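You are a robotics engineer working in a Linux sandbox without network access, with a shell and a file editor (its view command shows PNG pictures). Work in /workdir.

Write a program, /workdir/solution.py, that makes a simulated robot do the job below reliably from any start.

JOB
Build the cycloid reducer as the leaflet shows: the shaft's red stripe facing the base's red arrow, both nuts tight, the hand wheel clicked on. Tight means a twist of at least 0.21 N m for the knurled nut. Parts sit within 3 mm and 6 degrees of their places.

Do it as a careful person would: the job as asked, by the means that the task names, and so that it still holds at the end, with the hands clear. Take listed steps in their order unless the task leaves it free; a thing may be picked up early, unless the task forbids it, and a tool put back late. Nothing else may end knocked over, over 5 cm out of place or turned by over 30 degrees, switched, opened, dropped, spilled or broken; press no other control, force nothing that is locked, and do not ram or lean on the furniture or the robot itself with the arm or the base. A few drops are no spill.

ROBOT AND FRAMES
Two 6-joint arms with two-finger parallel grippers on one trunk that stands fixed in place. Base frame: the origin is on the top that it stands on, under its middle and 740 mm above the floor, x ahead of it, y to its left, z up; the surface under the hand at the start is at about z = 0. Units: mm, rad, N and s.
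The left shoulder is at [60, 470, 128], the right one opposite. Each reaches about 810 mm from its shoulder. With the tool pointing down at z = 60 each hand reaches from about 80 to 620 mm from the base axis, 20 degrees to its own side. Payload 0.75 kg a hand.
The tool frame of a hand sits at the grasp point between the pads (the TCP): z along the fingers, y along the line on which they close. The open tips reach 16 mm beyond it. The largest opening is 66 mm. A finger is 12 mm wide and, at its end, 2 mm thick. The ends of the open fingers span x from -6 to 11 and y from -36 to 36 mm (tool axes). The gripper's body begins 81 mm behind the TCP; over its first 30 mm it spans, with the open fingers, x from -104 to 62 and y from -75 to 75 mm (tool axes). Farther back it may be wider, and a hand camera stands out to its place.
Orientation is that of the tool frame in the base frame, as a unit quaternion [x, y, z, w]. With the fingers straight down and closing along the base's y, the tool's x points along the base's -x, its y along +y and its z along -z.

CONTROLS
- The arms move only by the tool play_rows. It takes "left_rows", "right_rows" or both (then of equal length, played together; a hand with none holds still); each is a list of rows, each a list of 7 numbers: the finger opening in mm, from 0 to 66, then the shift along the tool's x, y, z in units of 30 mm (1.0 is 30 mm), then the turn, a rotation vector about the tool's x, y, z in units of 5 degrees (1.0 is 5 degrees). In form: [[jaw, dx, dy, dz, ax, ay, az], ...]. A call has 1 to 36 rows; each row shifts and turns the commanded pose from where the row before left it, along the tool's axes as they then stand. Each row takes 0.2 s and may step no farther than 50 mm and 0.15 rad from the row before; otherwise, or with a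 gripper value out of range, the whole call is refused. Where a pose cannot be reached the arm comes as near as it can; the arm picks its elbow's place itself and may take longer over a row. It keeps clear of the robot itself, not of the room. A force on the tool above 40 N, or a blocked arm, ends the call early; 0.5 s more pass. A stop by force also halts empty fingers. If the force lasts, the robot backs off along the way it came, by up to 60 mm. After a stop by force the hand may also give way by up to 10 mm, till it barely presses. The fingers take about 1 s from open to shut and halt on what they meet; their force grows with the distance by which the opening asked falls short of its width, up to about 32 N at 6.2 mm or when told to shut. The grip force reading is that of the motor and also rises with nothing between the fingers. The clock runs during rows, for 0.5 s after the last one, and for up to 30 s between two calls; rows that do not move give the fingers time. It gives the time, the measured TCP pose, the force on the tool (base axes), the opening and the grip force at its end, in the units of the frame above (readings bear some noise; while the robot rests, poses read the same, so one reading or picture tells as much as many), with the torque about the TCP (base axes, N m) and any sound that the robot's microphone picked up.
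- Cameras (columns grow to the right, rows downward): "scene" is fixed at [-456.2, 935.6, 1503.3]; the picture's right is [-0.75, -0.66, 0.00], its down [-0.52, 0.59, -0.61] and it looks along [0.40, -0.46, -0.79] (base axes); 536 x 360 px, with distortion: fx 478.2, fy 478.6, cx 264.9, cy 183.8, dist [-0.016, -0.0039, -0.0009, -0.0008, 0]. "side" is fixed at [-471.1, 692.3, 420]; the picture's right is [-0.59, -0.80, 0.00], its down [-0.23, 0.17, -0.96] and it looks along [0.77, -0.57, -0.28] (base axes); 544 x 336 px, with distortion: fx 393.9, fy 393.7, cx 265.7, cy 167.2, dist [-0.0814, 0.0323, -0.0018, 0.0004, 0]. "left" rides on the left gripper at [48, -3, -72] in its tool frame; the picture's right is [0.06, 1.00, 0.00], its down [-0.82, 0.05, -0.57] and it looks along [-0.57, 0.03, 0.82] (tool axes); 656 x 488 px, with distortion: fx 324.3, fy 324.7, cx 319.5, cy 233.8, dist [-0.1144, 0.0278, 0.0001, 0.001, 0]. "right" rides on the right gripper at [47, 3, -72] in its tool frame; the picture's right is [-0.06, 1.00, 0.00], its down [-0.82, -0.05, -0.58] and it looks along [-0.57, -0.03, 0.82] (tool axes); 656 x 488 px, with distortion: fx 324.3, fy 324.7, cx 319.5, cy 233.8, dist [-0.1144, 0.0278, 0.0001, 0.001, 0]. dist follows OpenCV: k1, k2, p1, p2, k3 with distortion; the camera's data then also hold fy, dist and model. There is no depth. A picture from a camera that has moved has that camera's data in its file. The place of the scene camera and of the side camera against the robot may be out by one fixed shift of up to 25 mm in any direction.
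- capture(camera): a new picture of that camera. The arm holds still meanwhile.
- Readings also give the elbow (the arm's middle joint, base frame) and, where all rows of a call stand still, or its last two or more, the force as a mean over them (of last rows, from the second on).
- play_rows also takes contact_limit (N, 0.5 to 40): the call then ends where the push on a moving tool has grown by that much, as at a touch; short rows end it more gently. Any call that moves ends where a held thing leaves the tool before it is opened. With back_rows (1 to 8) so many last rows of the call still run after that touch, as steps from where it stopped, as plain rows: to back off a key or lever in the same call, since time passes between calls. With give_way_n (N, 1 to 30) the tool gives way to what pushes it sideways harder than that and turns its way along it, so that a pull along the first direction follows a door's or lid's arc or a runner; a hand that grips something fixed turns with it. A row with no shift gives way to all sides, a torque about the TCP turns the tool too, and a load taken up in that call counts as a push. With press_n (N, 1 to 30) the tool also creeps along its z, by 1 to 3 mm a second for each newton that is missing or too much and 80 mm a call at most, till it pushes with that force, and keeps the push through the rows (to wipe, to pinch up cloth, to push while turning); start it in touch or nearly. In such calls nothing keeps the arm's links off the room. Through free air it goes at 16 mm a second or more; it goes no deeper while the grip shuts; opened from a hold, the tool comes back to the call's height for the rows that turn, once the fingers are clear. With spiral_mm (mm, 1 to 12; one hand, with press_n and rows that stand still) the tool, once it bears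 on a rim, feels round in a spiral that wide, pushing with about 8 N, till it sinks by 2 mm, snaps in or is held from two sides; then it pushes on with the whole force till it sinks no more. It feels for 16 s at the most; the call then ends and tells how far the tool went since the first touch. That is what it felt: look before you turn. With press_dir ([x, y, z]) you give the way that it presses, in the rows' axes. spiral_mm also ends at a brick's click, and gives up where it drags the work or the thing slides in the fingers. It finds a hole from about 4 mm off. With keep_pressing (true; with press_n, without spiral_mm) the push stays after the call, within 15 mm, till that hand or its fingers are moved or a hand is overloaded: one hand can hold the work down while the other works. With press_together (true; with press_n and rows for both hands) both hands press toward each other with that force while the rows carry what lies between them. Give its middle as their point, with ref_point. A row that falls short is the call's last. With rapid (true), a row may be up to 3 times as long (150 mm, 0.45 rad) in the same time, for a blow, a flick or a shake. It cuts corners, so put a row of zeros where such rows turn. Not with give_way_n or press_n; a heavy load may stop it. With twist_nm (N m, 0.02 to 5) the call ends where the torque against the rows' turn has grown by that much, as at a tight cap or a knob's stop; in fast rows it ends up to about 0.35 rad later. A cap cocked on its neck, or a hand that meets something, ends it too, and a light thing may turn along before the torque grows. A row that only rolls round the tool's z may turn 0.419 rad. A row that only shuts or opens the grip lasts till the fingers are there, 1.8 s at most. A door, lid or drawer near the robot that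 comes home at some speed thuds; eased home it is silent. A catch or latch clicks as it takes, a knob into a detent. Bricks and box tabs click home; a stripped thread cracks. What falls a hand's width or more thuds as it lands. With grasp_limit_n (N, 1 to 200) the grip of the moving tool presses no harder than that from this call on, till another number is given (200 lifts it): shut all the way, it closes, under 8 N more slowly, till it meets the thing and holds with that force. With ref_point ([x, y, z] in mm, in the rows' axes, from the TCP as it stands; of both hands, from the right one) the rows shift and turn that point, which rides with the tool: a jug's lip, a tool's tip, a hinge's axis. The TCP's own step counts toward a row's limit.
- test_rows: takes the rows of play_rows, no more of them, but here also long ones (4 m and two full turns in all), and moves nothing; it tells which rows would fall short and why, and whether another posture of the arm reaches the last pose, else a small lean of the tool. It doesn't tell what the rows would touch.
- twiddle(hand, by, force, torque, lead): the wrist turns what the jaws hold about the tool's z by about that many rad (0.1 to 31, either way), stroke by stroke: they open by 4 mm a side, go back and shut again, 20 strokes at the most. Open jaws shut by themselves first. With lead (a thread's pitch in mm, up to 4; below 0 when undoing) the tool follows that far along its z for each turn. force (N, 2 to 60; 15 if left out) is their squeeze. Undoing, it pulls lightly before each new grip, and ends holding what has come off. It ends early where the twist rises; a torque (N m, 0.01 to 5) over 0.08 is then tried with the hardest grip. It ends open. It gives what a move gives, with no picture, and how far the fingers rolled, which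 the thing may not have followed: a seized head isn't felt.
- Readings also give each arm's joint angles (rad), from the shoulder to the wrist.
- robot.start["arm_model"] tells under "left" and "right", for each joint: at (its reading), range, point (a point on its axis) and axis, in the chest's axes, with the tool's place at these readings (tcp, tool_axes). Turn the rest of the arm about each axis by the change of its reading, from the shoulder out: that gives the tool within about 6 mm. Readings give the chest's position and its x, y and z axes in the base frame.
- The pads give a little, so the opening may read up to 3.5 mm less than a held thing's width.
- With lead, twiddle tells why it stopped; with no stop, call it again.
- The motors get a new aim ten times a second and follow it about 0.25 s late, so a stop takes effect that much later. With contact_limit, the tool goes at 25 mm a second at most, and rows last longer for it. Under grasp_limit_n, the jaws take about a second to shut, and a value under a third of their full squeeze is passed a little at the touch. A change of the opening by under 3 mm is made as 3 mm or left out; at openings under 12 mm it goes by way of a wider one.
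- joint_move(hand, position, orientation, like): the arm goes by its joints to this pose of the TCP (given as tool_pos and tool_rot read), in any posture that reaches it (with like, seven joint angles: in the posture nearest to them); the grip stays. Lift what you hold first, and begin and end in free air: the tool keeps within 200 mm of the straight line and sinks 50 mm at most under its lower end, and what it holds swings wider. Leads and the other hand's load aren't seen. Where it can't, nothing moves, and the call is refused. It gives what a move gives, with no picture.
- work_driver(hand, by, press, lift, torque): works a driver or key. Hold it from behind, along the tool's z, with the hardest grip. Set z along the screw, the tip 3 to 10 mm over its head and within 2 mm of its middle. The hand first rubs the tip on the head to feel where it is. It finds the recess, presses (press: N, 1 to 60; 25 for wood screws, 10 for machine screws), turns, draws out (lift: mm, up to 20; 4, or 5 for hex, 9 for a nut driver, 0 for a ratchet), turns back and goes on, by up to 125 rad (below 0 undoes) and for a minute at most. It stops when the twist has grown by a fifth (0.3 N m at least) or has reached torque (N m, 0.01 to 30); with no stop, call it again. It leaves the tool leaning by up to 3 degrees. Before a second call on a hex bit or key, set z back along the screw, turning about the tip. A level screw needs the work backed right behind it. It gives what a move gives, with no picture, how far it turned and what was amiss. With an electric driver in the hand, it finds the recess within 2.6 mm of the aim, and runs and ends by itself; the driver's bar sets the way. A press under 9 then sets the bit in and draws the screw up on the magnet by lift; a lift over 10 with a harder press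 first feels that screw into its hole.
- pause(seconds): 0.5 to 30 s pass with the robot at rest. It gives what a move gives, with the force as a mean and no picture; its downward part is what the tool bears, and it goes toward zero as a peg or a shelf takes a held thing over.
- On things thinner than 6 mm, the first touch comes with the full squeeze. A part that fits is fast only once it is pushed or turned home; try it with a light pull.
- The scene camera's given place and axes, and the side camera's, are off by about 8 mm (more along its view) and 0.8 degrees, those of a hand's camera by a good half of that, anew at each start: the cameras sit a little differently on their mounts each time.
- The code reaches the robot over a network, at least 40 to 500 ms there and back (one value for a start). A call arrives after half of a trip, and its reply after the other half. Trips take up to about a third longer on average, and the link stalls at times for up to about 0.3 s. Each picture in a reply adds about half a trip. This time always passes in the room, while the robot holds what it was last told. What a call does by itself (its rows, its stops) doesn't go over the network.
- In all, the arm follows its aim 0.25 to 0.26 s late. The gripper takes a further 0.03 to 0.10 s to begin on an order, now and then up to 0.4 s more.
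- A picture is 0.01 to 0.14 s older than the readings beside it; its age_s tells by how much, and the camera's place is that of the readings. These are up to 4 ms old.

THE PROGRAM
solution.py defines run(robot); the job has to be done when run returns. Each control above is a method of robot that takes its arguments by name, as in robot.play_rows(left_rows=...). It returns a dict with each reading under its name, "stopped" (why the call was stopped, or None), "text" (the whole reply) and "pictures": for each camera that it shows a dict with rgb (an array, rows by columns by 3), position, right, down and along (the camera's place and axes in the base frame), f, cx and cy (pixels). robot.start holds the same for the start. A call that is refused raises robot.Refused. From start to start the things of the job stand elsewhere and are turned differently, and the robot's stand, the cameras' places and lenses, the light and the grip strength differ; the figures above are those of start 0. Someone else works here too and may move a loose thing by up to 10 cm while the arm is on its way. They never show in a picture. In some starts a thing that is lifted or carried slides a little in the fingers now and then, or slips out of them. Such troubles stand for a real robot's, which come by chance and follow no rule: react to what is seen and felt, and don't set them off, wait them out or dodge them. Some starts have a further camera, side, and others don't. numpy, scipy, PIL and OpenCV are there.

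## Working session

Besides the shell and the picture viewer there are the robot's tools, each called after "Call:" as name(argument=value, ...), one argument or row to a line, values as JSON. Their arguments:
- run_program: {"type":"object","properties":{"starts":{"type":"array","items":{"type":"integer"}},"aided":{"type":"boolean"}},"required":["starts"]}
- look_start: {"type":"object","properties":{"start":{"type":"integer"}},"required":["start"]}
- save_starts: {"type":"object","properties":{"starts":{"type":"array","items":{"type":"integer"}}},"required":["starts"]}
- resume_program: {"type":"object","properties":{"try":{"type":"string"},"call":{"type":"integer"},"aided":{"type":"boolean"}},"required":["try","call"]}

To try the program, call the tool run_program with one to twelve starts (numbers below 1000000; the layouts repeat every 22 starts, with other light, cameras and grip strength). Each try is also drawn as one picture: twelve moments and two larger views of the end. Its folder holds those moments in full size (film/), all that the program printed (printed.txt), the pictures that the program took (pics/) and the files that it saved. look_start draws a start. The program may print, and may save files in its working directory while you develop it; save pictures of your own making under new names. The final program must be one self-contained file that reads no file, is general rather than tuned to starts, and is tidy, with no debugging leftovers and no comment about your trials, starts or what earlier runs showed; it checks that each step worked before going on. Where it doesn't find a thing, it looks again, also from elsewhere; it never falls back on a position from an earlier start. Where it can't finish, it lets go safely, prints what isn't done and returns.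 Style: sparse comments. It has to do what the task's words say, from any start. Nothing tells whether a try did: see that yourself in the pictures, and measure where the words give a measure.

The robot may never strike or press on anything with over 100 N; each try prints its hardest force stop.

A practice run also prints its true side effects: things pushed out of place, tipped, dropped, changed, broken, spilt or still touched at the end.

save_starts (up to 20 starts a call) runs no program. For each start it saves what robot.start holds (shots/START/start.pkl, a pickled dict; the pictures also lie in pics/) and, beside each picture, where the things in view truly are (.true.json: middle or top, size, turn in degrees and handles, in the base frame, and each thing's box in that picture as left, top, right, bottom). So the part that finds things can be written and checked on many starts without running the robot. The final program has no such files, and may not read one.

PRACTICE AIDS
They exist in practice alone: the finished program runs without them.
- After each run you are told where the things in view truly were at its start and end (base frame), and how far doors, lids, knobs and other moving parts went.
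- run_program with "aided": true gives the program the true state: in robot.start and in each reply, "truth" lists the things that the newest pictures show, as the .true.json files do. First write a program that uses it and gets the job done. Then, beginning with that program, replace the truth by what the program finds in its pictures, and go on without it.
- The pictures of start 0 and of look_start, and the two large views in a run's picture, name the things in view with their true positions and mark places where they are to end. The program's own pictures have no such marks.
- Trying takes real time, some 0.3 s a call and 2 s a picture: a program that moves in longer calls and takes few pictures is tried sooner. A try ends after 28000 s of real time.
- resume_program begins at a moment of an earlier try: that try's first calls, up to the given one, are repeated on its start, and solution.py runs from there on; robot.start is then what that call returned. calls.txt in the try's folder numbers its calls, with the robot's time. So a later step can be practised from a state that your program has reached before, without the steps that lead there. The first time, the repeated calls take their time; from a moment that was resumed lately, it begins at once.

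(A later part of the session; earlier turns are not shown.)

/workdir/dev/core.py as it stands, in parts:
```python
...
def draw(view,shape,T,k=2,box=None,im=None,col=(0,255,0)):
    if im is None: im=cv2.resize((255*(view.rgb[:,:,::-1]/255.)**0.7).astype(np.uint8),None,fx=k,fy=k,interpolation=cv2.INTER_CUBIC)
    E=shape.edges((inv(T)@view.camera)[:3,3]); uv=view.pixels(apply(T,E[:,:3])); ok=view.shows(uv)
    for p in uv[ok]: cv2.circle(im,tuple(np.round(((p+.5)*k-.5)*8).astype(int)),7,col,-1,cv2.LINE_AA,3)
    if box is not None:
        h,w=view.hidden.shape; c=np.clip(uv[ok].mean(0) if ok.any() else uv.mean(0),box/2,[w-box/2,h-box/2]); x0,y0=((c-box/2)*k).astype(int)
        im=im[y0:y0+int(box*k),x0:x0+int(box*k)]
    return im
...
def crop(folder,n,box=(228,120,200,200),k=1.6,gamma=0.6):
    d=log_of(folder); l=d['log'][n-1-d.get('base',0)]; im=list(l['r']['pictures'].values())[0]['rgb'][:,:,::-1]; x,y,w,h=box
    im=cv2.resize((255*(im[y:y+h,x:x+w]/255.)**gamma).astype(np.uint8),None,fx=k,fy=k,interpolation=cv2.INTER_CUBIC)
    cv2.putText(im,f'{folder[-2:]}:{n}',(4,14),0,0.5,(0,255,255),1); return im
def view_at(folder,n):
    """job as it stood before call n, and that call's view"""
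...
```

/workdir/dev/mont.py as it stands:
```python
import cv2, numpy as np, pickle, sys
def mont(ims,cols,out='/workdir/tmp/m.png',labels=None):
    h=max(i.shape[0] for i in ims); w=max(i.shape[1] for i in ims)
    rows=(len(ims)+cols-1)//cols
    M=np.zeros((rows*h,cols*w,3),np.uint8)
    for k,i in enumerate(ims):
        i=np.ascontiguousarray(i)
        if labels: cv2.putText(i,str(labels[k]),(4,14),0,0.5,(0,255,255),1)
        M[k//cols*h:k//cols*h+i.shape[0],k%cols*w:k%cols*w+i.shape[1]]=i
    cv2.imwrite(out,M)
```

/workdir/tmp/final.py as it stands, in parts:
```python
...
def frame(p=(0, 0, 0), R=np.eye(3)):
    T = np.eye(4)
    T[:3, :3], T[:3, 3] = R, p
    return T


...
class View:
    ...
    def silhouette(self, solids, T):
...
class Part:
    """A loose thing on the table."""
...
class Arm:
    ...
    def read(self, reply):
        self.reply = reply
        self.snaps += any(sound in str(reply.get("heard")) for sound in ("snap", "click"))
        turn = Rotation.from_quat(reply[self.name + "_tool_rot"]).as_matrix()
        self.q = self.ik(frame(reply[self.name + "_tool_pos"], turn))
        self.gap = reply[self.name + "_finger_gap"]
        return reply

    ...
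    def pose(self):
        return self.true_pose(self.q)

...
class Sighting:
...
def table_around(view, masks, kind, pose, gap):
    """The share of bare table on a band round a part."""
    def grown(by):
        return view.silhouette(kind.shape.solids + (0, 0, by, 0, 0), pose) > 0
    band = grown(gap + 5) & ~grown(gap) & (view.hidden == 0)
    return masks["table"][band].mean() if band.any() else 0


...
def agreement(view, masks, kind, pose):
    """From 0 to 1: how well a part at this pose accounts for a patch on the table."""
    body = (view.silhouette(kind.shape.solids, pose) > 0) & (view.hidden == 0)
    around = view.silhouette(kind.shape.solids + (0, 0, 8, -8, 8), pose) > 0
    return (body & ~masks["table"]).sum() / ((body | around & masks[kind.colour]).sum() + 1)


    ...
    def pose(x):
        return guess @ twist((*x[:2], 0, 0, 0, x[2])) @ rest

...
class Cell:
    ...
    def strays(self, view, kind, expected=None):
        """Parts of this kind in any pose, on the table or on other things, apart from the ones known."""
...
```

Call:
run_program(
  starts=[44,49,52,57,61,65,89,90,94,95,96,99],
  aided=true,
)

```text
start 44: the program ran to its end; ended at 333 s after 111 calls; force stops 0; side effects: none; picture: runs/024_start44/film.png
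truly, at the start (base frame, mm): reducer base middle [245.0, 75.0, 44.0], turned -87.0 degrees; ball bearing middle [317.0, 386.0, 9.0], turned 80.0 degrees; cam shaft middle [56.0, 114.0, 44.0], turned -124.0 degrees; brass roller middle [139.0, -97.0, 9.0], turned 129.0 degrees; brass roller middle [316.0, -300.0, 9.0], turned 64.0 degrees; brass roller middle [378.0, 63.0, 9.0], turned 167.0 degrees; brass roller middle [368.0, 4.0, 9.0], turned 36.0 degrees; brass roller middle [396.0, -192.0, 9.0], turned -10.0 degrees; brass roller middle [300.0, -362.0, 9.0], turned 3.0 degrees; brass roller middle [258.0, -61.0, 9.0], turned -60.0 degrees; brass roller middle [75.0, -175.0, 9.0], turned -21.0 degrees; cam bush middle [125.0, 282.0, 12.0], turned -38.0 degrees; lobed disc middle [319.0, 482.0, 12.0], turned -30.0 degrees; spacer tube middle [82.0, 200.0, 24.0], turned -163.0 degrees; spacer tube middle [401.0, 583.0, 24.0], turned 25.0 degrees; bridge bar middle [340.0, -160.0, 17.0], turned -90.0 degrees
truly, at the end (base frame, mm): reducer base middle [245.0, 75.0, 44.0], turned -87.0 degrees; ball bearing middle [269.0, 206.0, 9.0], turned -71.0 degrees; cam shaft middle [56.0, 114.0, 44.0], turned -124.0 degrees; brass roller middle [139.0, -97.0, 9.0], turned 129.0 degrees; brass roller middle [316.0, -300.0, 9.0], turned 64.0 degrees; brass roller middle [378.0, 63.0, 9.0], turned 167.0 degrees; brass roller middle [368.0, 4.0, 9.0], turned 36.0 degrees; brass roller middle [396.0, -192.0, 9.0], turned -10.0 degrees; brass roller middle [300.0, -362.0, 9.0], turned 3.0 degrees; brass roller middle [259.0, -60.0, 9.0], turned -59.0 degrees; brass roller middle [254.0, -74.0, 7.0], turned 55.0 degrees; cam bush middle [125.0, 282.0, 12.0], turned -38.0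 degrees; lobed disc middle [319.0, 493.0, 12.0], turned -27.0 degrees; spacer tube middle [82.0, 200.0, 24.0], turned -163.0 degrees; spacer tube middle [401.0, 583.0, 24.0], turned 25.0 degrees; bridge bar middle [340.0, -160.0, 17.0], turned -90.0 degrees
RECOVERED nut
FAILED roller
RECOVERED bearing
RECOVERED guide
RECOVERED disc

start 49: the program ran to its end; ended at 361 s after 130 calls; force stops 0; side effects: none; picture: runs/024_start49/film.png
truly, at the start (base frame, mm): reducer base middle [232.0, -76.0, 44.0], turned 95.0 degrees; ball bearing middle [62.0, 299.0, 9.0], turned -86.0 degrees; cam shaft middle [372.0, 168.0, 44.0], turned -73.0 degrees; brass roller middle [390.0, -224.0, 9.0], turned 174.0 degrees; brass roller middle [281.0, 124.0, 9.0], turned 165.0 degrees; brass roller middle [192.0, -223.0, 9.0], turned -65.0 degrees; brass roller middle [273.0, -383.0, 9.0], turned 149.0 degrees; brass roller middle [419.0, -110.0, 9.0], turned 83.0 degrees; brass roller middle [154.0, -326.0, 9.0], turned -67.0 degrees; brass roller middle [187.0, -415.0, 9.0], turned 51.0 degrees; brass roller middle [273.0, -279.0, 9.0], turned -158.0 degrees; cam bush middle [254.0, 65.0, 12.0], turned -178.0 degrees; lobed disc middle [80.0, 174.0, 12.0], turned -156.0 degrees; spacer tube middle [398.0, -75.0, 24.0], turned -4.0 degrees; spacer tube middle [448.0, 413.0, 24.0], turned -180.0 degrees; bridge bar middle [340.0, -310.0, 17.0], turned -90.0 degrees
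truly, at the end (base frame, mm): reducer base middle [232.0, -76.0, 44.0], turned 95.0 degrees; ball bearing middle [62.0, 299.0, 9.0], turned -86.0 degrees; cam shaft middle [372.0, 169.0, 44.0], turned -73.0 degrees; brass roller middle [390.0, -224.0, 9.0], turned 174.0 degrees; brass roller middle [281.0, 124.0, 9.0], turned 165.0 degrees; brass roller middle [192.0, -223.0, 9.0], turned -65.0 degrees; brass roller middle [273.0, -383.0, 9.0], turned 149.0 degrees; brass roller middle [419.0, -110.0, 9.0], turned 83.0 degrees; brass roller middle [154.0, -326.0, 9.0], turned -67.0 degrees; brass roller middle [187.0, -415.0, 9.0], turned 51.0 degrees; brass roller middle [273.0, -279.0, 9.0], turned -158.0 degrees; cam bush middle [240.0, 57.0, 12.0], turned -176.0 degrees; lobed disc middle [80.0, 174.0, 12.0], turned -156.0 degrees; spacer tube middle [363.0, -74.0, 24.0], turned -145.0 degrees; spacer tube middle [448.0, 413.0, 24.0], turned -180.0 degrees; bridge bar middle [340.0, -311.0, 17.0], turned -86.0 degrees
RECOVERED shaft
RECOVERED tube
RECOVERED bar
RECOVERED bush
RECOVERED nut

start 52: the program ran to its end; ended at 358 s after 124 calls; force stops 0; side effects: none; picture: runs/024_start52/film.png
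truly, at the start (base frame, mm): reducer base middle [179.0, 25.0, 44.0], turned -90.0 degrees; ball bearing middle [346.0, 49.0, 9.0], turned -28.0 degrees; cam shaft middle [361.0, 118.0, 44.0], turned 70.0 degrees; brass roller middle [64.0, -77.0, 9.0], turned -128.0 degrees; brass roller middle [132.0, -207.0, 9.0], turned -129.0 degrees; brass roller middle [324.0, -13.0, 9.0], turned -60.0 degrees; brass roller middle [407.0, -141.0, 9.0], turned 12.0 degrees; brass roller middle [123.0, -250.0, 9.0], turned -80.0 degrees; brass roller middle [186.0, -269.0, 9.0], turned -120.0 degrees; brass roller middle [361.0, -292.0, 9.0], turned 86.0 degrees; brass roller middle [233.0, -156.0, 9.0], turned -92.0 degrees; cam bush middle [129.0, 259.0, 12.0], turned 57.0 degrees; lobed disc middle [237.0, 369.0, 12.0], turned 9.0 degrees; spacer tube middle [190.0, 166.0, 24.0], turned -60.0 degrees; spacer tube middle [-44.0, 144.0, 24.0], turned 135.0 degrees; bridge bar middle [290.0, -210.0, 17.0], turned -90.0 degrees
truly, at the end (base frame, mm): 
RECOVERED tube
RECOVERED bar
RECOVERED bush
RECOVERED nut
RECOVERED roller

start 57: the program ran to its end; ended at 532 s after 173 calls; force stops 0; side effects: none; picture: runs/024_start57/film.png
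truly, at the start (base frame, mm): reducer base middle [272.0, 94.0, 44.0], turned -97.0 degrees; ball bearing middle [269.0, 266.0, 9.0], turned 21.0 degrees; cam shaft middle [55.0, 212.0, 44.0], turned 0.0 degrees; brass roller middle [138.0, 173.0, 9.0], turned 131.0 degrees; brass roller middle [286.0, -265.0, 9.0], turned 86.0 degrees; brass roller middle [311.0, -300.0, 9.0], turned 80.0 degrees; brass roller middle [402.0, -128.0, 9.0], turned 72.0 degrees; brass roller middle [434.0, -94.0, 9.0], turned 108.0 degrees; brass roller middle [192.0, -45.0, 9.0], turned 166.0 degrees; brass roller middle [149.0, -142.0, 9.0], turned 36.0 degrees; brass roller middle [277.0, -39.0, 9.0], turned -71.0 degrees; cam bush middle [153.0, 282.0, 12.0], turned 62.0 degrees; lobed disc middle [282.0, 377.0, 12.0], turned -171.0 degrees; spacer tube middle [337.0, 469.0, 24.0], turned -153.0 degrees; spacer tube middle [429.0, 351.0, 24.0], turned 56.0 degrees; bridge bar middle [340.0, -160.0, 17.0], turned -90.0 degrees
truly, at the end (base frame, mm): reducer base middle [272.0, 94.0, 44.0], turned -97.0 degrees; ball bearing middle [420.0, 179.0, 9.0], turned -103.0 degrees; cam shaft middle [55.0, 212.0, 44.0], turned 0.0 degrees; brass roller middle [138.0, 173.0, 9.0], turned 131.0 degrees; brass roller middle [286.0, -265.0, 9.0], turned 86.0 degrees; brass roller middle [311.0, -300.0, 9.0], turned 80.0 degrees; brass roller middle [402.0, -128.0, 9.0], turned 72.0 degrees; brass roller middle [434.0, -94.0, 9.0], turned 108.0 degrees; brass roller middle [100.0, 41.0, 9.0], turned -38.0 degrees; brass roller middle [149.0, -142.0, 9.0], turned 36.0 degrees; brass roller middle [277.0, -39.0, 9.0], turned -71.0 degrees; cam bush middle [227.0, 160.0, 26.0], turned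 66.0 degrees; lobed disc middle [282.0, 377.0, 12.0], turned -171.0 degrees; spacer tube middle [337.0, 469.0, 24.0], turned -153.0 degrees; spacer tube middle [429.0, 351.0, 24.0], turned 56.0 degrees; bridge bar middle [340.0, -160.0, 17.0], turned -90.0 degrees
FAILED bush
RECOVERED nut
RECOVERED roller
RECOVERED bearing
RECOVERED guide

start 61: the program ran to its end; ended at 441 s after 137 calls; force stops 0; side effects: none; picture: runs/024_start61/film.png
truly, at the start (base frame, mm): reducer base middle [283.0, -124.0, 44.0], turned -95.0 degrees; ball bearing middle [143.0, 24.0, 9.0], turned -121.0 degrees; cam shaft middle [424.0, 265.0, 44.0], turned 114.0 degrees; brass roller middle [86.0, -13.0, 9.0], turned -178.0 degrees; brass roller middle [385.0, -256.0, 9.0], turned -120.0 degrees; brass roller middle [405.0, -133.0, 9.0], turned -41.0 degrees; brass roller middle [409.0, -206.0, 9.0], turned 66.0 degrees; brass roller middle [116.0, -278.0, 9.0], turned 0.0 degrees; brass roller middle [262.0, -502.0, 9.0], turned 69.0 degrees; brass roller middle [59.0, -346.0, 9.0], turned 130.0 degrees; brass roller middle [270.0, -465.0, 9.0], turned -148.0 degrees; cam bush middle [512.0, 159.0, 12.0], turned 10.0 degrees; lobed disc middle [309.0, 176.0, 12.0], turned -146.0 degrees; spacer tube middle [144.0, 163.0, 24.0], turned 61.0 degrees; spacer tube middle [98.0, 102.0, 24.0], turned -96.0 degrees; bridge bar middle [340.0, -360.0, 17.0], turned -90.0 degrees
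truly, at the end (base frame, mm): reducer base middle [283.0, -124.0, 44.0], turned -95.0 degrees; ball bearing middle [143.0, 24.0, 9.0], turned -121.0 degrees; cam shaft middle [426.0, 264.0, 44.0], turned 107.0 degrees; brass roller middle [86.0, -13.0, 9.0], turned -178.0 degrees; brass roller middle [419.0, -401.0, 9.0], turned 81.0 degrees; brass roller middle [405.0, -133.0, 9.0], turned -41.0 degrees; brass roller middle [409.0, -206.0, 9.0], turned 66.0 degrees; brass roller middle [116.0, -278.0, 9.0], turned 0.0 degrees; brass roller middle [262.0, -502.0, 9.0], turned 69.0 degrees; brass roller middle [59.0, -346.0, 9.0], turned 130.0 degrees; brass roller middle [270.0, -465.0, 9.0], turned -148.0 degrees; cam bush middle [512.0, 159.0, 12.0], turned 10.0 degrees; lobed disc middle [313.0, 178.0, 12.0], turned -147.0 degrees; spacer tube middle [144.0, 163.0, 24.0], turned 61.0 degrees; spacer tube middle [98.0, 102.0, 24.0], turned -96.0 degrees; bridge bar middle [340.0, -360.0, 17.0], turned -90.0 degrees
RECOVERED guide
RECOVERED disc
RECOVERED wheel
RECOVERED roller
RECOVERED shaft

start 65: the program ran to its end; ended at 540 s after 206 calls; force stops 0; side effects: none; picture: runs/024_start65/film.png
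truly, at the start (base frame, mm): reducer base middle [316.0, -99.0, 44.0], turned -56.0 degrees; ball bearing middle [114.0, -237.0, 9.0], turned -86.0 degrees; cam shaft middle [370.0, 168.0, 44.0], turned 1.0 degrees; brass roller middle [210.0, -488.0, 9.0], turned -11.0 degrees; brass roller middle [252.0, -411.0, 9.0], turned -92.0 degrees; brass roller middle [277.0, -533.0, 9.0], turned -167.0 degrees; brass roller middle [468.0, -132.0, 9.0], turned 111.0 degrees; brass roller middle [176.0, -218.0, 9.0], turned 26.0 degrees; brass roller middle [436.0, -478.0, 9.0], turned -106.0 degrees; brass roller middle [262.0, -279.0, 9.0], turned -40.0 degrees; brass roller middle [480.0, -372.0, 9.0], turned -131.0 degrees; cam bush middle [173.0, 132.0, 12.0], turned 142.0 degrees; lobed disc middle [227.0, 386.0, 12.0], turned 115.0 degrees; spacer tube middle [280.0, 51.0, 24.0], turned 80.0 degrees; spacer tube middle [248.0, 176.0, 24.0], turned 42.0 degrees; bridge bar middle [340.0, -360.0, 17.0], turned -90.0 degrees
truly, at the end (base frame, mm): reducer base middle [316.0, -99.0, 44.0], turned -56.0 degrees; ball bearing middle [114.0, -237.0, 9.0], turned -86.0 degrees; cam shaft middle [370.0, 168.0, 44.0], turned 1.0 degrees; brass roller middle [210.0, -488.0, 9.0], turned -11.0 degrees; brass roller middle [252.0, -411.0, 9.0], turned -92.0 degrees; brass roller middle [277.0, -533.0, 9.0], turned -167.0 degrees; brass roller middle [468.0, -132.0, 9.0], turned 111.0 degrees; brass roller middle [176.0, -218.0, 9.0], turned 26.0 degrees; brass roller middle [423.0, -399.0, 9.0], turned -10.0 degrees; brass roller middle [263.0, -278.0, 9.0], turned -40.0 degrees; brass roller middle [480.0, -372.0, 9.0], turned -131.0 degrees; cam bush middle [440.0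, -314.0, 12.0], turned 93.0 degrees; lobed disc middle [227.0, 386.0, 12.0], turned 115.0 degrees; spacer tube middle [235.0, 39.0, 24.0], turned 103.0 degrees; spacer tube middle [248.0, 176.0, 24.0], turned 42.0 degrees; bridge bar middle [341.0, -361.0, 17.0], turned -86.0 degrees
RECOVERED tube
RECOVERED bar
RECOVERED bush
RECOVERED nut
RECOVERED roller

start 89: the program ran to its end; ended at 557 s after 210 calls; force stops 0; side effects: gear base is still touched; picture: runs/024_start89/film.png
truly, at the start (base frame, mm): reducer base middle [354.0, -163.0, 44.0], turned -176.0 degrees; ball bearing middle [199.0, -38.0, 9.0], turned 109.0 degrees; cam shaft middle [147.0, 33.0, 44.0], turned 1.0 degrees; brass roller middle [483.0, -353.0, 9.0], turned -132.0 degrees; brass roller middle [429.0, -307.0, 9.0], turned 102.0 degrees; brass roller middle [74.0, -194.0, 9.0], turned 99.0 degrees; brass roller middle [176.0, -631.0, 9.0], turned -54.0 degrees; brass roller middle [191.0, -361.0, 9.0], turned 102.0 degrees; brass roller middle [134.0, -260.0, 9.0], turned -76.0 degrees; brass roller middle [279.0, -573.0, 9.0], turned -4.0 degrees; brass roller middle [237.0, -372.0, 9.0], turned 21.0 degrees; cam bush middle [146.0, 323.0, 12.0], turned -69.0 degrees; lobed disc middle [373.0, 175.0, 12.0], turned 144.0 degrees; spacer tube middle [250.0, 238.0, 24.0], turned -118.0 degrees; spacer tube middle [162.0, 232.0, 24.0], turned -69.0 degrees; bridge bar middle [340.0, -360.0, 17.0], turned -90.0 degrees
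truly, at the end (base frame, mm): 
RECOVERED bearing
RECOVERED guide
FAILED disc
FAILED wheel
FAILED roller

start 90: the program ran to its end; ended at 583 s after 184 calls; force stops 0; side effects: none; picture: runs/024_start90/film.png
truly, at the start (base frame, mm): reducer base middle [292.0, -16.0, 44.0], turned -80.0 degrees; ball bearing middle [57.0, -116.0, 9.0], turned 142.0 degrees; cam shaft middle [422.0, 157.0, 44.0], turned -94.0 degrees; brass roller middle [147.0, 112.0, 9.0], turned 55.0 degrees; brass roller middle [331.0, -509.0, 9.0], turned 89.0 degrees; brass roller middle [425.0, -106.0, 9.0], turned 46.0 degrees; brass roller middle [21.0, -312.0, 9.0], turned -33.0 degrees; brass roller middle [186.0, 167.0, 9.0], turned 68.0 degrees; brass roller middle [166.0, -81.0, 9.0], turned -162.0 degrees; brass roller middle [117.0, -212.0, 9.0], turned -115.0 degrees; brass roller middle [434.0, -266.0, 9.0], turned 133.0 degrees; cam bush middle [91.0, 66.0, 12.0], turned 124.0 degrees; lobed disc middle [268.0, 337.0, 12.0], turned -100.0 degrees; spacer tube middle [135.0, -136.0, 24.0], turned 104.0 degrees; spacer tube middle [486.0, 373.0, 24.0], turned 127.0 degrees; bridge bar middle [335.0, -260.0, 17.0], turned -91.0 degrees
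truly, at the end (base frame, mm): reducer base middle [292.0, -16.0, 44.0], turned -80.0 degrees; ball bearing middle [102.0, 160.0, 9.0], turned 2.0 degrees; cam shaft middle [422.0, 157.0, 44.0], turned -94.0 degrees; brass roller middle [147.0, 112.0, 9.0], turned 55.0 degrees; brass roller middle [331.0, -509.0, 9.0], turned 89.0 degrees; brass roller middle [403.0, -158.0, 9.0], turned 179.0 degrees; brass roller middle [21.0, -312.0, 9.0], turned -33.0 degrees; brass roller middle [186.0, 167.0, 9.0], turned 68.0 degrees; brass roller middle [166.0, -81.0, 9.0], turned -162.0 degrees; brass roller middle [117.0, -212.0, 9.0], turned -115.0 degrees; brass roller middle [434.0, -266.0, 9.0], turned 133.0 degrees; cam bush middle [91.0, 66.0, 12.0], turned 124.0 degrees; lobed disc middle [272.0, 336.0, 12.0], turned -101.0 degrees; spacer tube middle [135.0, -136.0, 24.0], turned 104.0 degrees; spacer tube middle [486.0, 373.0, 24.0], turned 127.0 degrees; bridge bar middle [335.0, -260.0, 17.0], turned -91.0 degrees
RECOVERED roller
RECOVERED bearing
RECOVERED guide
RECOVERED disc
RECOVERED wheel

start 94: the program ran to its end; ended at 474 s after 153 calls; force stops 0; side effects: none; picture: runs/024_start94/film.png
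truly, at the start (base frame, mm): reducer base middle [280.0, -76.0, 44.0], turned 112.0 degrees; ball bearing middle [127.0, 241.0, 9.0], turned -26.0 degrees; cam shaft middle [91.0, -43.0, 44.0], turned -166.0 degrees; brass roller middle [423.0, -415.0, 9.0], turned -155.0 degrees; brass roller middle [110.0, -203.0, 9.0], turned 122.0 degrees; brass roller middle [189.0, -440.0, 9.0], turned -40.0 degrees; brass roller middle [295.0, -581.0, 9.0], turned 166.0 degrees; brass roller middle [452.0, -186.0, 9.0], turned 63.0 degrees; brass roller middle [286.0, -221.0, 9.0], turned -88.0 degrees; brass roller middle [487.0, -159.0, 9.0], turned -95.0 degrees; brass roller middle [236.0, -253.0, 9.0], turned 156.0 degrees; cam bush middle [470.0, -108.0, 12.0], turned 73.0 degrees; lobed disc middle [149.0, 131.0, 12.0], turned -179.0 degrees; spacer tube middle [399.0, 175.0, 24.0], turned -115.0 degrees; spacer tube middle [201.0, 217.0, 24.0], turned 166.0 degrees; bridge bar middle [340.0, -360.0, 17.0], turned -90.0 degrees
truly, at the end (base frame, mm): 
RECOVERED tube
RECOVERED bar
RECOVERED bush
FAILED nut
RECOVERED roller

start 95: the program ran to its end; ended at 497 s after 158 calls; force stops 0; side effects: none; picture: runs/024_start95/film.png
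truly, at the start (base frame, mm): reducer base middle [276.0, -126.0, 44.0], turned -80.0 degrees; ball bearing middle [196.0, 97.0, 9.0], turned 173.0 degrees; cam shaft middle [444.0, 141.0, 44.0], turned 139.0 degrees; brass roller middle [87.0, -140.0, 9.0], turned 137.0 degrees; brass roller middle [278.0, 17.0, 9.0], turned -72.0 degrees; brass roller middle [423.0, -325.0, 9.0], turned 150.0 degrees; brass roller middle [411.0, -382.0, 9.0], turned -12.0 degrees; brass roller middle [272.0, -290.0, 9.0], turned -97.0 degrees; brass roller middle [142.0, -186.0, 9.0], turned 143.0 degrees; brass roller middle [182.0, -516.0, 9.0], turned 73.0 degrees; brass roller middle [319.0, -517.0, 9.0], turned -112.0 degrees; cam bush middle [112.0, 121.0, 12.0], turned 141.0 degrees; lobed disc middle [371.0, 331.0, 12.0], turned 77.0 degrees; spacer tube middle [440.0, -118.0, 24.0], turned 133.0 degrees; spacer tube middle [197.0, 202.0, 24.0], turned -17.0 degrees; bridge bar middle [340.0, -360.0, 17.0], turned -90.0 degrees
truly, at the end (base frame, mm): 
RECOVERED shaft
RECOVERED tube
RECOVERED bar
RECOVERED bush
RECOVERED nut

start 96: the program ran to its end; ended at 362 s after 125 calls; force stops 0; side effects: none; picture: runs/024_start96/film.png
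truly, at the start (base frame, mm): reducer base middle [179.0, 25.0, 44.0], turned -90.0 degrees; ball bearing middle [346.0, 49.0, 9.0], turned -28.0 degrees; cam shaft middle [360.0, 118.0, 44.0], turned 70.0 degrees; brass roller middle [64.0, -77.0, 9.0], turned -128.0 degrees; brass roller middle [132.0, -207.0, 9.0], turned -129.0 degrees; brass roller middle [324.0, -13.0, 9.0], turned -60.0 degrees; brass roller middle [407.0, -141.0, 9.0], turned 12.0 degrees; brass roller middle [123.0, -250.0, 9.0], turned -80.0 degrees; brass roller middle [186.0, -269.0, 9.0], turned -120.0 degrees; brass roller middle [362.0, -291.0, 9.0], turned 86.0 degrees; brass roller middle [233.0, -156.0, 9.0], turned -92.0 degrees; cam bush middle [129.0, 259.0, 12.0], turned 57.0 degrees; lobed disc middle [237.0, 369.0, 12.0], turned 9.0 degrees; spacer tube middle [190.0, 166.0, 24.0], turned -60.0 degrees; spacer tube middle [-44.0, 144.0, 24.0], turned 135.0 degrees; bridge bar middle [290.0, -210.0, 17.0], turned -90.0 degrees
truly, at the end (base frame, mm): reducer base middle [179.0, 25.0, 44.0], turned -90.0 degrees; ball bearing middle [348.0, 50.0, 9.0], turned -27.0 degrees; cam shaft middle [360.0, 118.0, 44.0], turned 70.0 degrees; brass roller middle [64.0, -77.0, 9.0], turned -128.0 degrees; brass roller middle [132.0, -207.0, 9.0], turned -129.0 degrees; brass roller middle [324.0, -13.0, 9.0], turned -60.0 degrees; brass roller middle [408.0, -141.0, 9.0], turned 12.0 degrees; brass roller middle [123.0, -250.0, 9.0], turned -80.0 degrees; brass roller middle [284.0, -325.0, 9.0], turned -118.0 degrees; brass roller middle [362.0, -291.0, 9.0], turned 86.0 degrees; brass roller middle [233.0, -156.0, 9.0], turned -92.0 degrees; cam bush middle [129.0, 259.0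, 12.0], turned 57.0 degrees; lobed disc middle [225.0, 361.0, 12.0], turned 9.0 degrees; spacer tube middle [-44.0, 144.0, 24.0], turned 135.0 degrees; bridge bar middle [290.0, -210.0, 17.0], turned -90.0 degrees; flanged guide middle [384.0, 218.0, 11.0], turned -45.0 degrees
RECOVERED nut
RECOVERED roller
RECOVERED bearing
RECOVERED guide
RECOVERED disc

start 99: the program ran to its end; ended at 557 s after 198 calls; force stops 0; side effects: none; picture: runs/024_start99/film.png
truly, at the start (base frame, mm): reducer base middle [303.0, 91.0, 44.0], turned -77.0 degrees; ball bearing middle [253.0, 326.0, 9.0], turned -39.0 degrees; cam shaft middle [375.0, 335.0, 44.0], turned -175.0 degrees; brass roller middle [162.0, 46.0, 9.0], turned 107.0 degrees; brass roller middle [448.0, 39.0, 9.0], turned 93.0 degrees; brass roller middle [71.0, -245.0, 9.0], turned 21.0 degrees; brass roller middle [285.0, -278.0, 9.0], turned 73.0 degrees; brass roller middle [187.0, -175.0, 9.0], turned 59.0 degrees; brass roller middle [24.0, -101.0, 9.0], turned 126.0 degrees; brass roller middle [435.0, 6.0, 9.0], turned 119.0 degrees; brass roller middle [232.0, -240.0, 9.0], turned -95.0 degrees; cam bush middle [449.0, 99.0, 12.0], turned -135.0 degrees; lobed disc middle [521.0, 317.0, 12.0], turned -126.0 degrees; spacer tube middle [174.0, 161.0, 24.0], turned 168.0 degrees; spacer tube middle [294.0, 455.0, 24.0], turned 41.0 degrees; bridge bar middle [340.0, -160.0, 17.0], turned -90.0 degrees
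truly, at the end (base frame, mm): 
RECOVERED guide
RECOVERED disc
RECOVERED wheel
RECOVERED roller
RECOVERED shaft
```

```bash
cd /workdir; for s in 44:roller 57:bush 89:disc 94:nut; do n=${s%:*}; k=${s#*:}; echo "=== $n $k"; awk "/#### trial $k/{f=1} f{print} /#### FAILED $k/{if(f)exit}" runs/024_start$n/notes.txt | grep -v "settle\|== state" | cut -c1-210 | head -32; done
```

```text
=== 44 roller
[49] #### trial roller
[53] pick roller right off [-0.49  1.07] merit 0.84 lean 0.0 z -0.3
[53]   move [90.  0.] 3.03
[56]   miss [-0.87 -0.36 -0.05  0.09 -0.21  0.14] gap 12.7 force 29.4
[58] DROP at [209.69  -6.21 130.05] row 13
[58] TROUBLE dropped
[60]   landed [-0.61  0.6   0.61  1.05  0.99  0.  ] 0.39 False
[63] stray? roller [257.26 -77.79] 0.61 lean 64.54
[66] pick roller right off [0.24 1.27] merit 0.74 lean 90.05 z 6.77
[66] rescue 1000.0 90.05 [257.5  -76.52]
[66] TROUBLE the roller can't be taken where it lies
[68] pick roller right off [-0.51  0.44] merit 0.81 lean 93.95 z 7.66
[68] rescue 1000.0 93.95 [256.99 -76.07]
[68] TROUBLE the roller can't be taken where it lies
[70] pick roller right off [-0.04 -1.5 ] merit 0.71 lean 82.66 z 9.78
[70] rescue 1000.0 82.66 [256.95 -77.58]
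[70] TROUBLE the roller can't be taken where it lies
[70] #### FAILED roller
=== 57 bush
[32] #### trial bush
[35] pick bush left off [-0.08  0.11] merit 0.93 lean 0.0 z 0.26
[35]   move [300.   0.] 0.09
[38]   miss [-0.53  0.76  0.66 -0.17 -0.02 -0.17] gap 26.6 force 33.4
[40] DROP at [248.66 133.26 132.11] row 10
[40] TROUBLE dropped
[42]   landed [ 0.88  1.88 -5.16 -0.72  0.45  0.  ] 0.67 True
[42] TROUBLE expected a matrix (2-D array), got a 1 array
[42] TROUBLE expected a matrix (2-D array), got a 1 array
[42] TROUBLE expected a matrix (2-D array), got a 1 array
[42] #### FAILED bush
=== 89 disc
[60] #### trial disc
[60] relay 0.38 1000.0 [260.   0.]
[64] pick disc left off [-1.04 -2.23] merit 0.75 lean 0.0 z -1.09
[64]   move [315.   0.] 0.22
[68]   miss [-0.13 -0.53 -0.01  0.1  -0.09 -0.23] gap 40.3 force 33.5
[70] DROP at [322.85  68.41  93.51] row 8
[70] TROUBLE dropped
[72] stray? disc [342.99 114.22] 0.47 lean 18.93
[74] TROUBLE the disc is not where it was
[76] stray? guide [430.22 -38.55] 0.85 lean 0.0
[78] stray? guide [430.22 -38.55] 0.85 lean 0.0
[80] stray? disc [341.29 114.31] 0.48 lean 18.89
[82] TROUBLE the disc is not where it was
[84] stray? guide [430.22 -38.55] 0.85 lean 0.0
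[86] stray? guide [430.22 -38.55] 0.85 lean 0.0
[88] stray? guide [430.22 -38.55] 0.85 lean 0.0
[90] stray? guide [430.22 -38.55] 0.85 lean 0.0
[93] stray? guide [430.22 -38.55] 0.85 lean 0.0
[95] stray? guide [430.22 -38.55] 0.85 lean 0.0
[97] stray? guide [430.22 -38.55] 0.85 lean 0.0
[99] stray? guide [430.22 -38.55] 0.85 lean 0.0
[101] stray? guide [430.22 -38.55] 0.85 lean 0.0
[104] stray? guide [430.22 -38.55] 0.85 lean 0.0
[106] stray? guide [430.22 -38.55] 0.85 lean 0.0
[108] stray? guide [430.22 -38.55] 0.85 lean 0.0
[110] stray? guide [430.22 -38.55] 0.85 lean 0.0
[112] stray? guide [430.22 -38.55] 0.85 lean 0.0
[115] stray? guide [430.22 -38.55] 0.85 lean 0.0
[117] stray? guide [430.22 -38.55] 0.85 lean 0.0
[119] stray? guide [430.22 -38.55] 0.85 lean 0.0
[122] stray? guide [430.22 -38.55] 0.85 lean 0.0
[124] stray? guide [430.22 -38.55] 0.85 lean 0.0
=== 94 nut
[85] #### trial nut
[85] relay 7.81 1000.0 [100.  40.]
[87] pick nut right off [-1.56 -0.24] merit 0.71 lean 0.0 z 0.47
[87]   move [ 30. -20.] 7.61
[94]   miss [-1.49 -0.34 -0.57  0.2   0.27 -0.45] gap 26.6 force 33.2
[96] DROP at [ 189.46 -393.64   88.36] row 3
[96] TROUBLE dropped
[98] stray? nut [ 534.24 -219.63] 0.67 lean 128.99
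[100] TROUBLE the nut is not where it was
[102] stray? bush [419.09 -83.75] 0.66 lean 0.0
[104] stray? bush [419.09 -83.75] 0.66 lean 0.0
[106] stray? bush [419.09 -83.75] 0.66 lean 0.0
[108] stray? bush [419.09 -83.75] 0.66 lean 0.0
[110] stray? nut [ 356.96 -117.7 ] 0.48 lean 106.49
[112] TROUBLE the nut is not where it was
[114] stray? bush [419.09 -83.75] 0.66 lean 0.0
[116] stray? bush [419.09 -83.75] 0.66 lean 0.0
[118] stray? bush [419.09 -83.75] 0.66 lean 0.0
[121] stray? bush [419.09 -83.75] 0.66 lean 0.0
[124] stray? nut [ 197.62 -382.92] 0.58 lean 91.86
[126] TROUBLE the nut is not where it was
[126] #### FAILED nut
```

```bash
cd /workdir; cat > tmp/a21.py <<'EOF'
exec(open('/workdir/dev/core.py').read())
def full(folder,n,k=0.8):
    return crop(folder,n,(0,0,656,488),k,0.7)
ims=[full('runs/024_start89',n) for n in (72,74)]+[full('runs/024_start94',n) for n in (98,102,124,126)]
cv2.imwrite('tmp/v.png',np.vstack([np.hstack(ims[:3]),np.hstack(ims[3:])]))
for f,n in(('runs/024_start89',74),('runs/024_start94',126)):
    j,v=view_at(f,n); print([(t['name'],t['centre']) for t in v.truth if 'roller' not in t['name']])
EOF
python tmp/a21.py
```

```text
[]
[]
```

View /workdir/tmp/v.png

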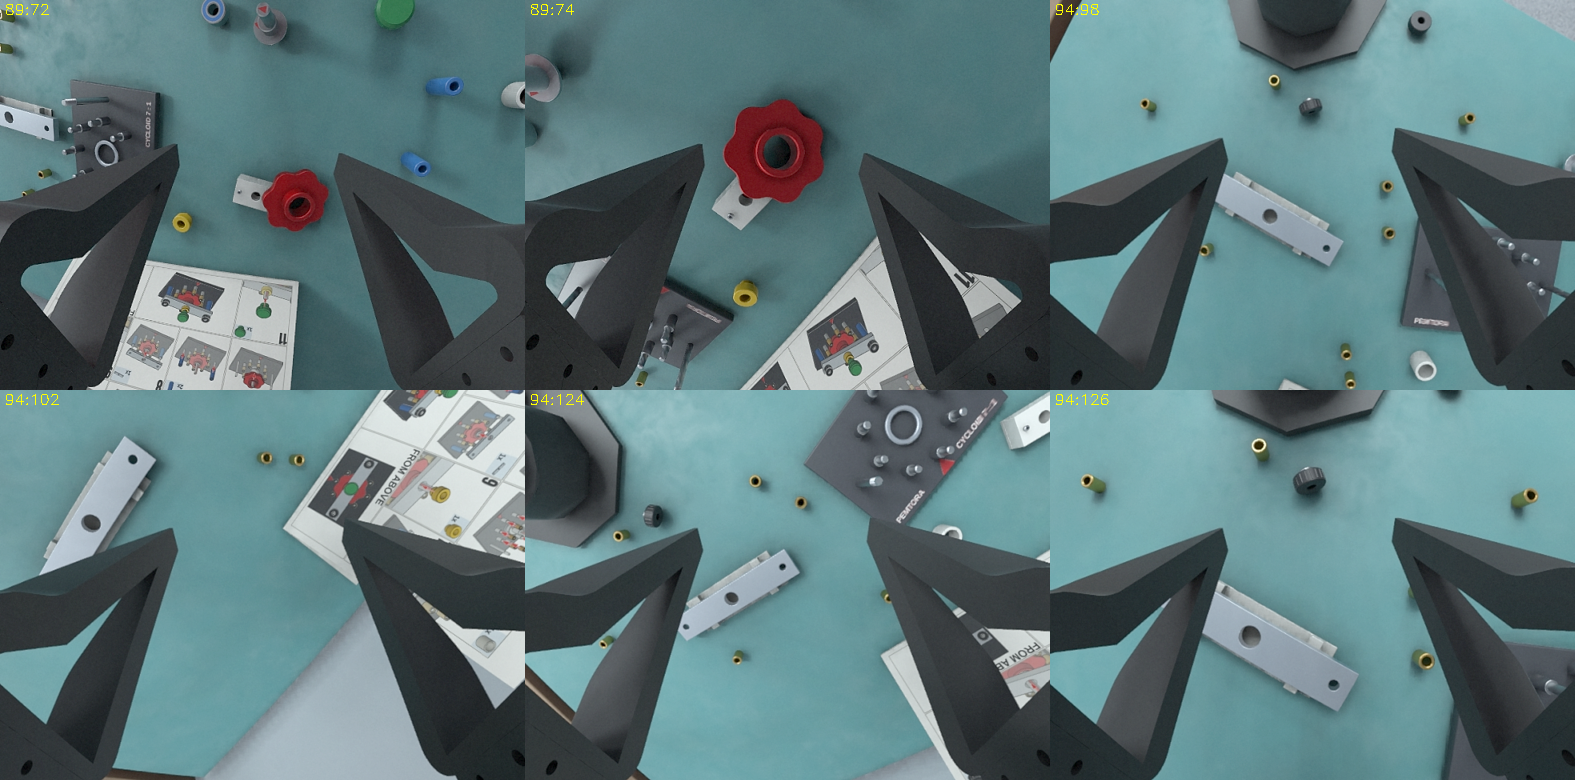

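```bash
cd /workdir; cat > tmp/a22.py <<'EOF'
exec(open('/workdir/dev/core.py').read())
Job.undone=[]
_fs=fit_stray; _j=judge
ims=[]
def fit_stray(view,masks,kind,guess):
    f=_fs(view,masks,kind,guess); p=Part(kind,f.pose)
    shown=(view.silhouette(kind.shape.solids,f.pose)>0)&(view.hidden==0)
    print('   guess',guess[:3,3],'->',p.at,'lean',round(p.lean),'z',round(f.pose[2,3],1),'score',round(f.score,2),'agree',round(agreement(view,masks,kind,f.pose),2),'judge',round(_j(view,masks,kind,f.pose),2),'colour',round(masks[kind.colour][shown].mean(),2),'table',round(table_around(view,masks,kind,f.pose,2),2))
    if norm(p.at-AT)<30: ims.append(cv2.resize(draw(view,kind.whole,f.pose,4,160 if kind is DISC else 70),(400,400)))
    return f
for f,n,kind,AT,near in(('runs/024_start89',72,DISC,(343,114),0),('runs/024_start89',74,DISC,(343,114),1),('runs/024_start94',98,NUT,(197,-383),0),('runs/024_start94',124,NUT,(197,-383),0),('runs/024_start94',126,NUT,(197,-383),1)):
    j,v=view_at(f,n); print(f,n)
    j.loose=[p for p in j.loose if not(p.kind is kind and p.astray)]
    e=Part(kind,frame((*AT,0))) if near else None
    print([(s.at,round(s.merit,2)) for s in j.strays(v,kind,e)])
cv2.imwrite('tmp/v.png',np.hstack(ims[:5]))
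EOF
python tmp/a22.py
```

```text
runs/024_start89 72
   guess [346.98 113.26   0.  ] -> [343.08 113.23] lean 15 z 8.0 score 0.52 agree 0.9 judge 0.89 colour 0.96 table 0.53
[(array([343.08, 113.23]), np.float64(0.46))]
runs/024_start89 74
   guess [344.01 108.7    0.  ] -> [340.94 113.34] lean 15 z 8.5 score 0.42 agree 0.82 judge 0.86 colour 0.89 table 0.52
   guess [343. 114.   0.] -> [340.95 113.34] lean 15 z 8.5 score 0.43 agree 0.82 judge 0.86 colour 0.89 table 0.51
[]
runs/024_start94 98
   guess [ 194.33 -385.01    0.  ] -> [ 198.36 -382.38] lean 87 z 12.1 score 0.58 agree 0.53 judge 1 colour 0.53 table 1.0
   guess [ 534.33 -225.01    0.  ] -> [ 534.24 -219.63] lean 129 z 19.9 score 0.83 agree 0.8 judge 0.81 colour 0.97 table 0.66
   guess [ 289.33 -165.01   13.5 ] -> [ 288.69 -177.53] lean 113 z 29.3 score 0.5 agree 0.63 judge 0.17 colour 0.95 table 0.1
   guess [ -78.17 -160.01    0.  ] -> [ -77.49 -161.66] lean 42 z 3.4 score 0.16 agree 0.57 judge 0.59 colour 0.99 table 0.36
   guess [ 324.33 -155.01   13.5 ] -> [ 306.76 -170.19] lean 113 z 29.4 score 0.46 agree 0.46 judge 0.31 colour 0.91 table 0.18
   guess [ 361.83 -127.51   13.5 ] -> [ 363.07 -126.86] lean 62 z 24.2 score 0.41 agree 0.4 judge 0.23 colour 0.92 table 0.14
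   guess [ 351.83 -100.01   13.5 ] -> [ 347.35 -100.11] lean 4 z 13.4 score 0.24 agree 0.45 judge 0.86 colour 0.73 table 0.52
[(array([ 534.24, -219.63]), np.float64(0.67)), (array([ 198.36, -382.38]), np.float64(0.58))]
runs/024_start94 124
   guess [ 192.53 -389.04    0.  ] -> [ 197.62 -382.92] lean 92 z 12.4 score 0.61 agree 0.46 judge 0.94 colour 0.47 table 1.0
   guess [ 532.53 -206.54    0.  ] -> [ 533.55 -208.73] lean 129 z 20.0 score 0.52 agree 0.89 judge 0.0 colour 0.27 table 0.0
   guess [ 360.03 -109.04   13.5 ] -> [ 355.24 -120.71] lean 115 z 31.8 score 0.41 agree 0.4 judge 0.82 colour 0.41 table 0.67
   guess [282.53 -86.54  19.5 ] -> [275.97 -76.24] lean 115 z 37.0 score 0.2 agree 0.27 judge 0.61 colour 0.31 table 0.72
   guess [265.03 -56.54  13.5 ] -> [272.86 -64.6 ] lean 63 z 23.2 score 0.21 agree 0.32 judge 0.7 colour 0.35 table 0.88
   guess [317.53  -1.54  13.5 ] -> [310.75 -11.58] lean 112 z 31.0 score 0.4 agree 0.36 judge 0.82 colour 0.41 table 0.76
[(array([ 197.62, -382.92]), np.float64(0.58))]
runs/024_start94 126
   guess [ 191.76 -387.28    0.  ] -> [ 195.68 -385.06] lean 41 z 4.5 score 0.39 agree 0.46 judge 0.95 colour 0.48 table 0.99
   guess [ 197. -383.    0.] -> [ 196.52 -383.28] lean 147 z 19.3 score 0.42 agree 0.46 judge 0.93 colour 0.46 table 1.0
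[]
```

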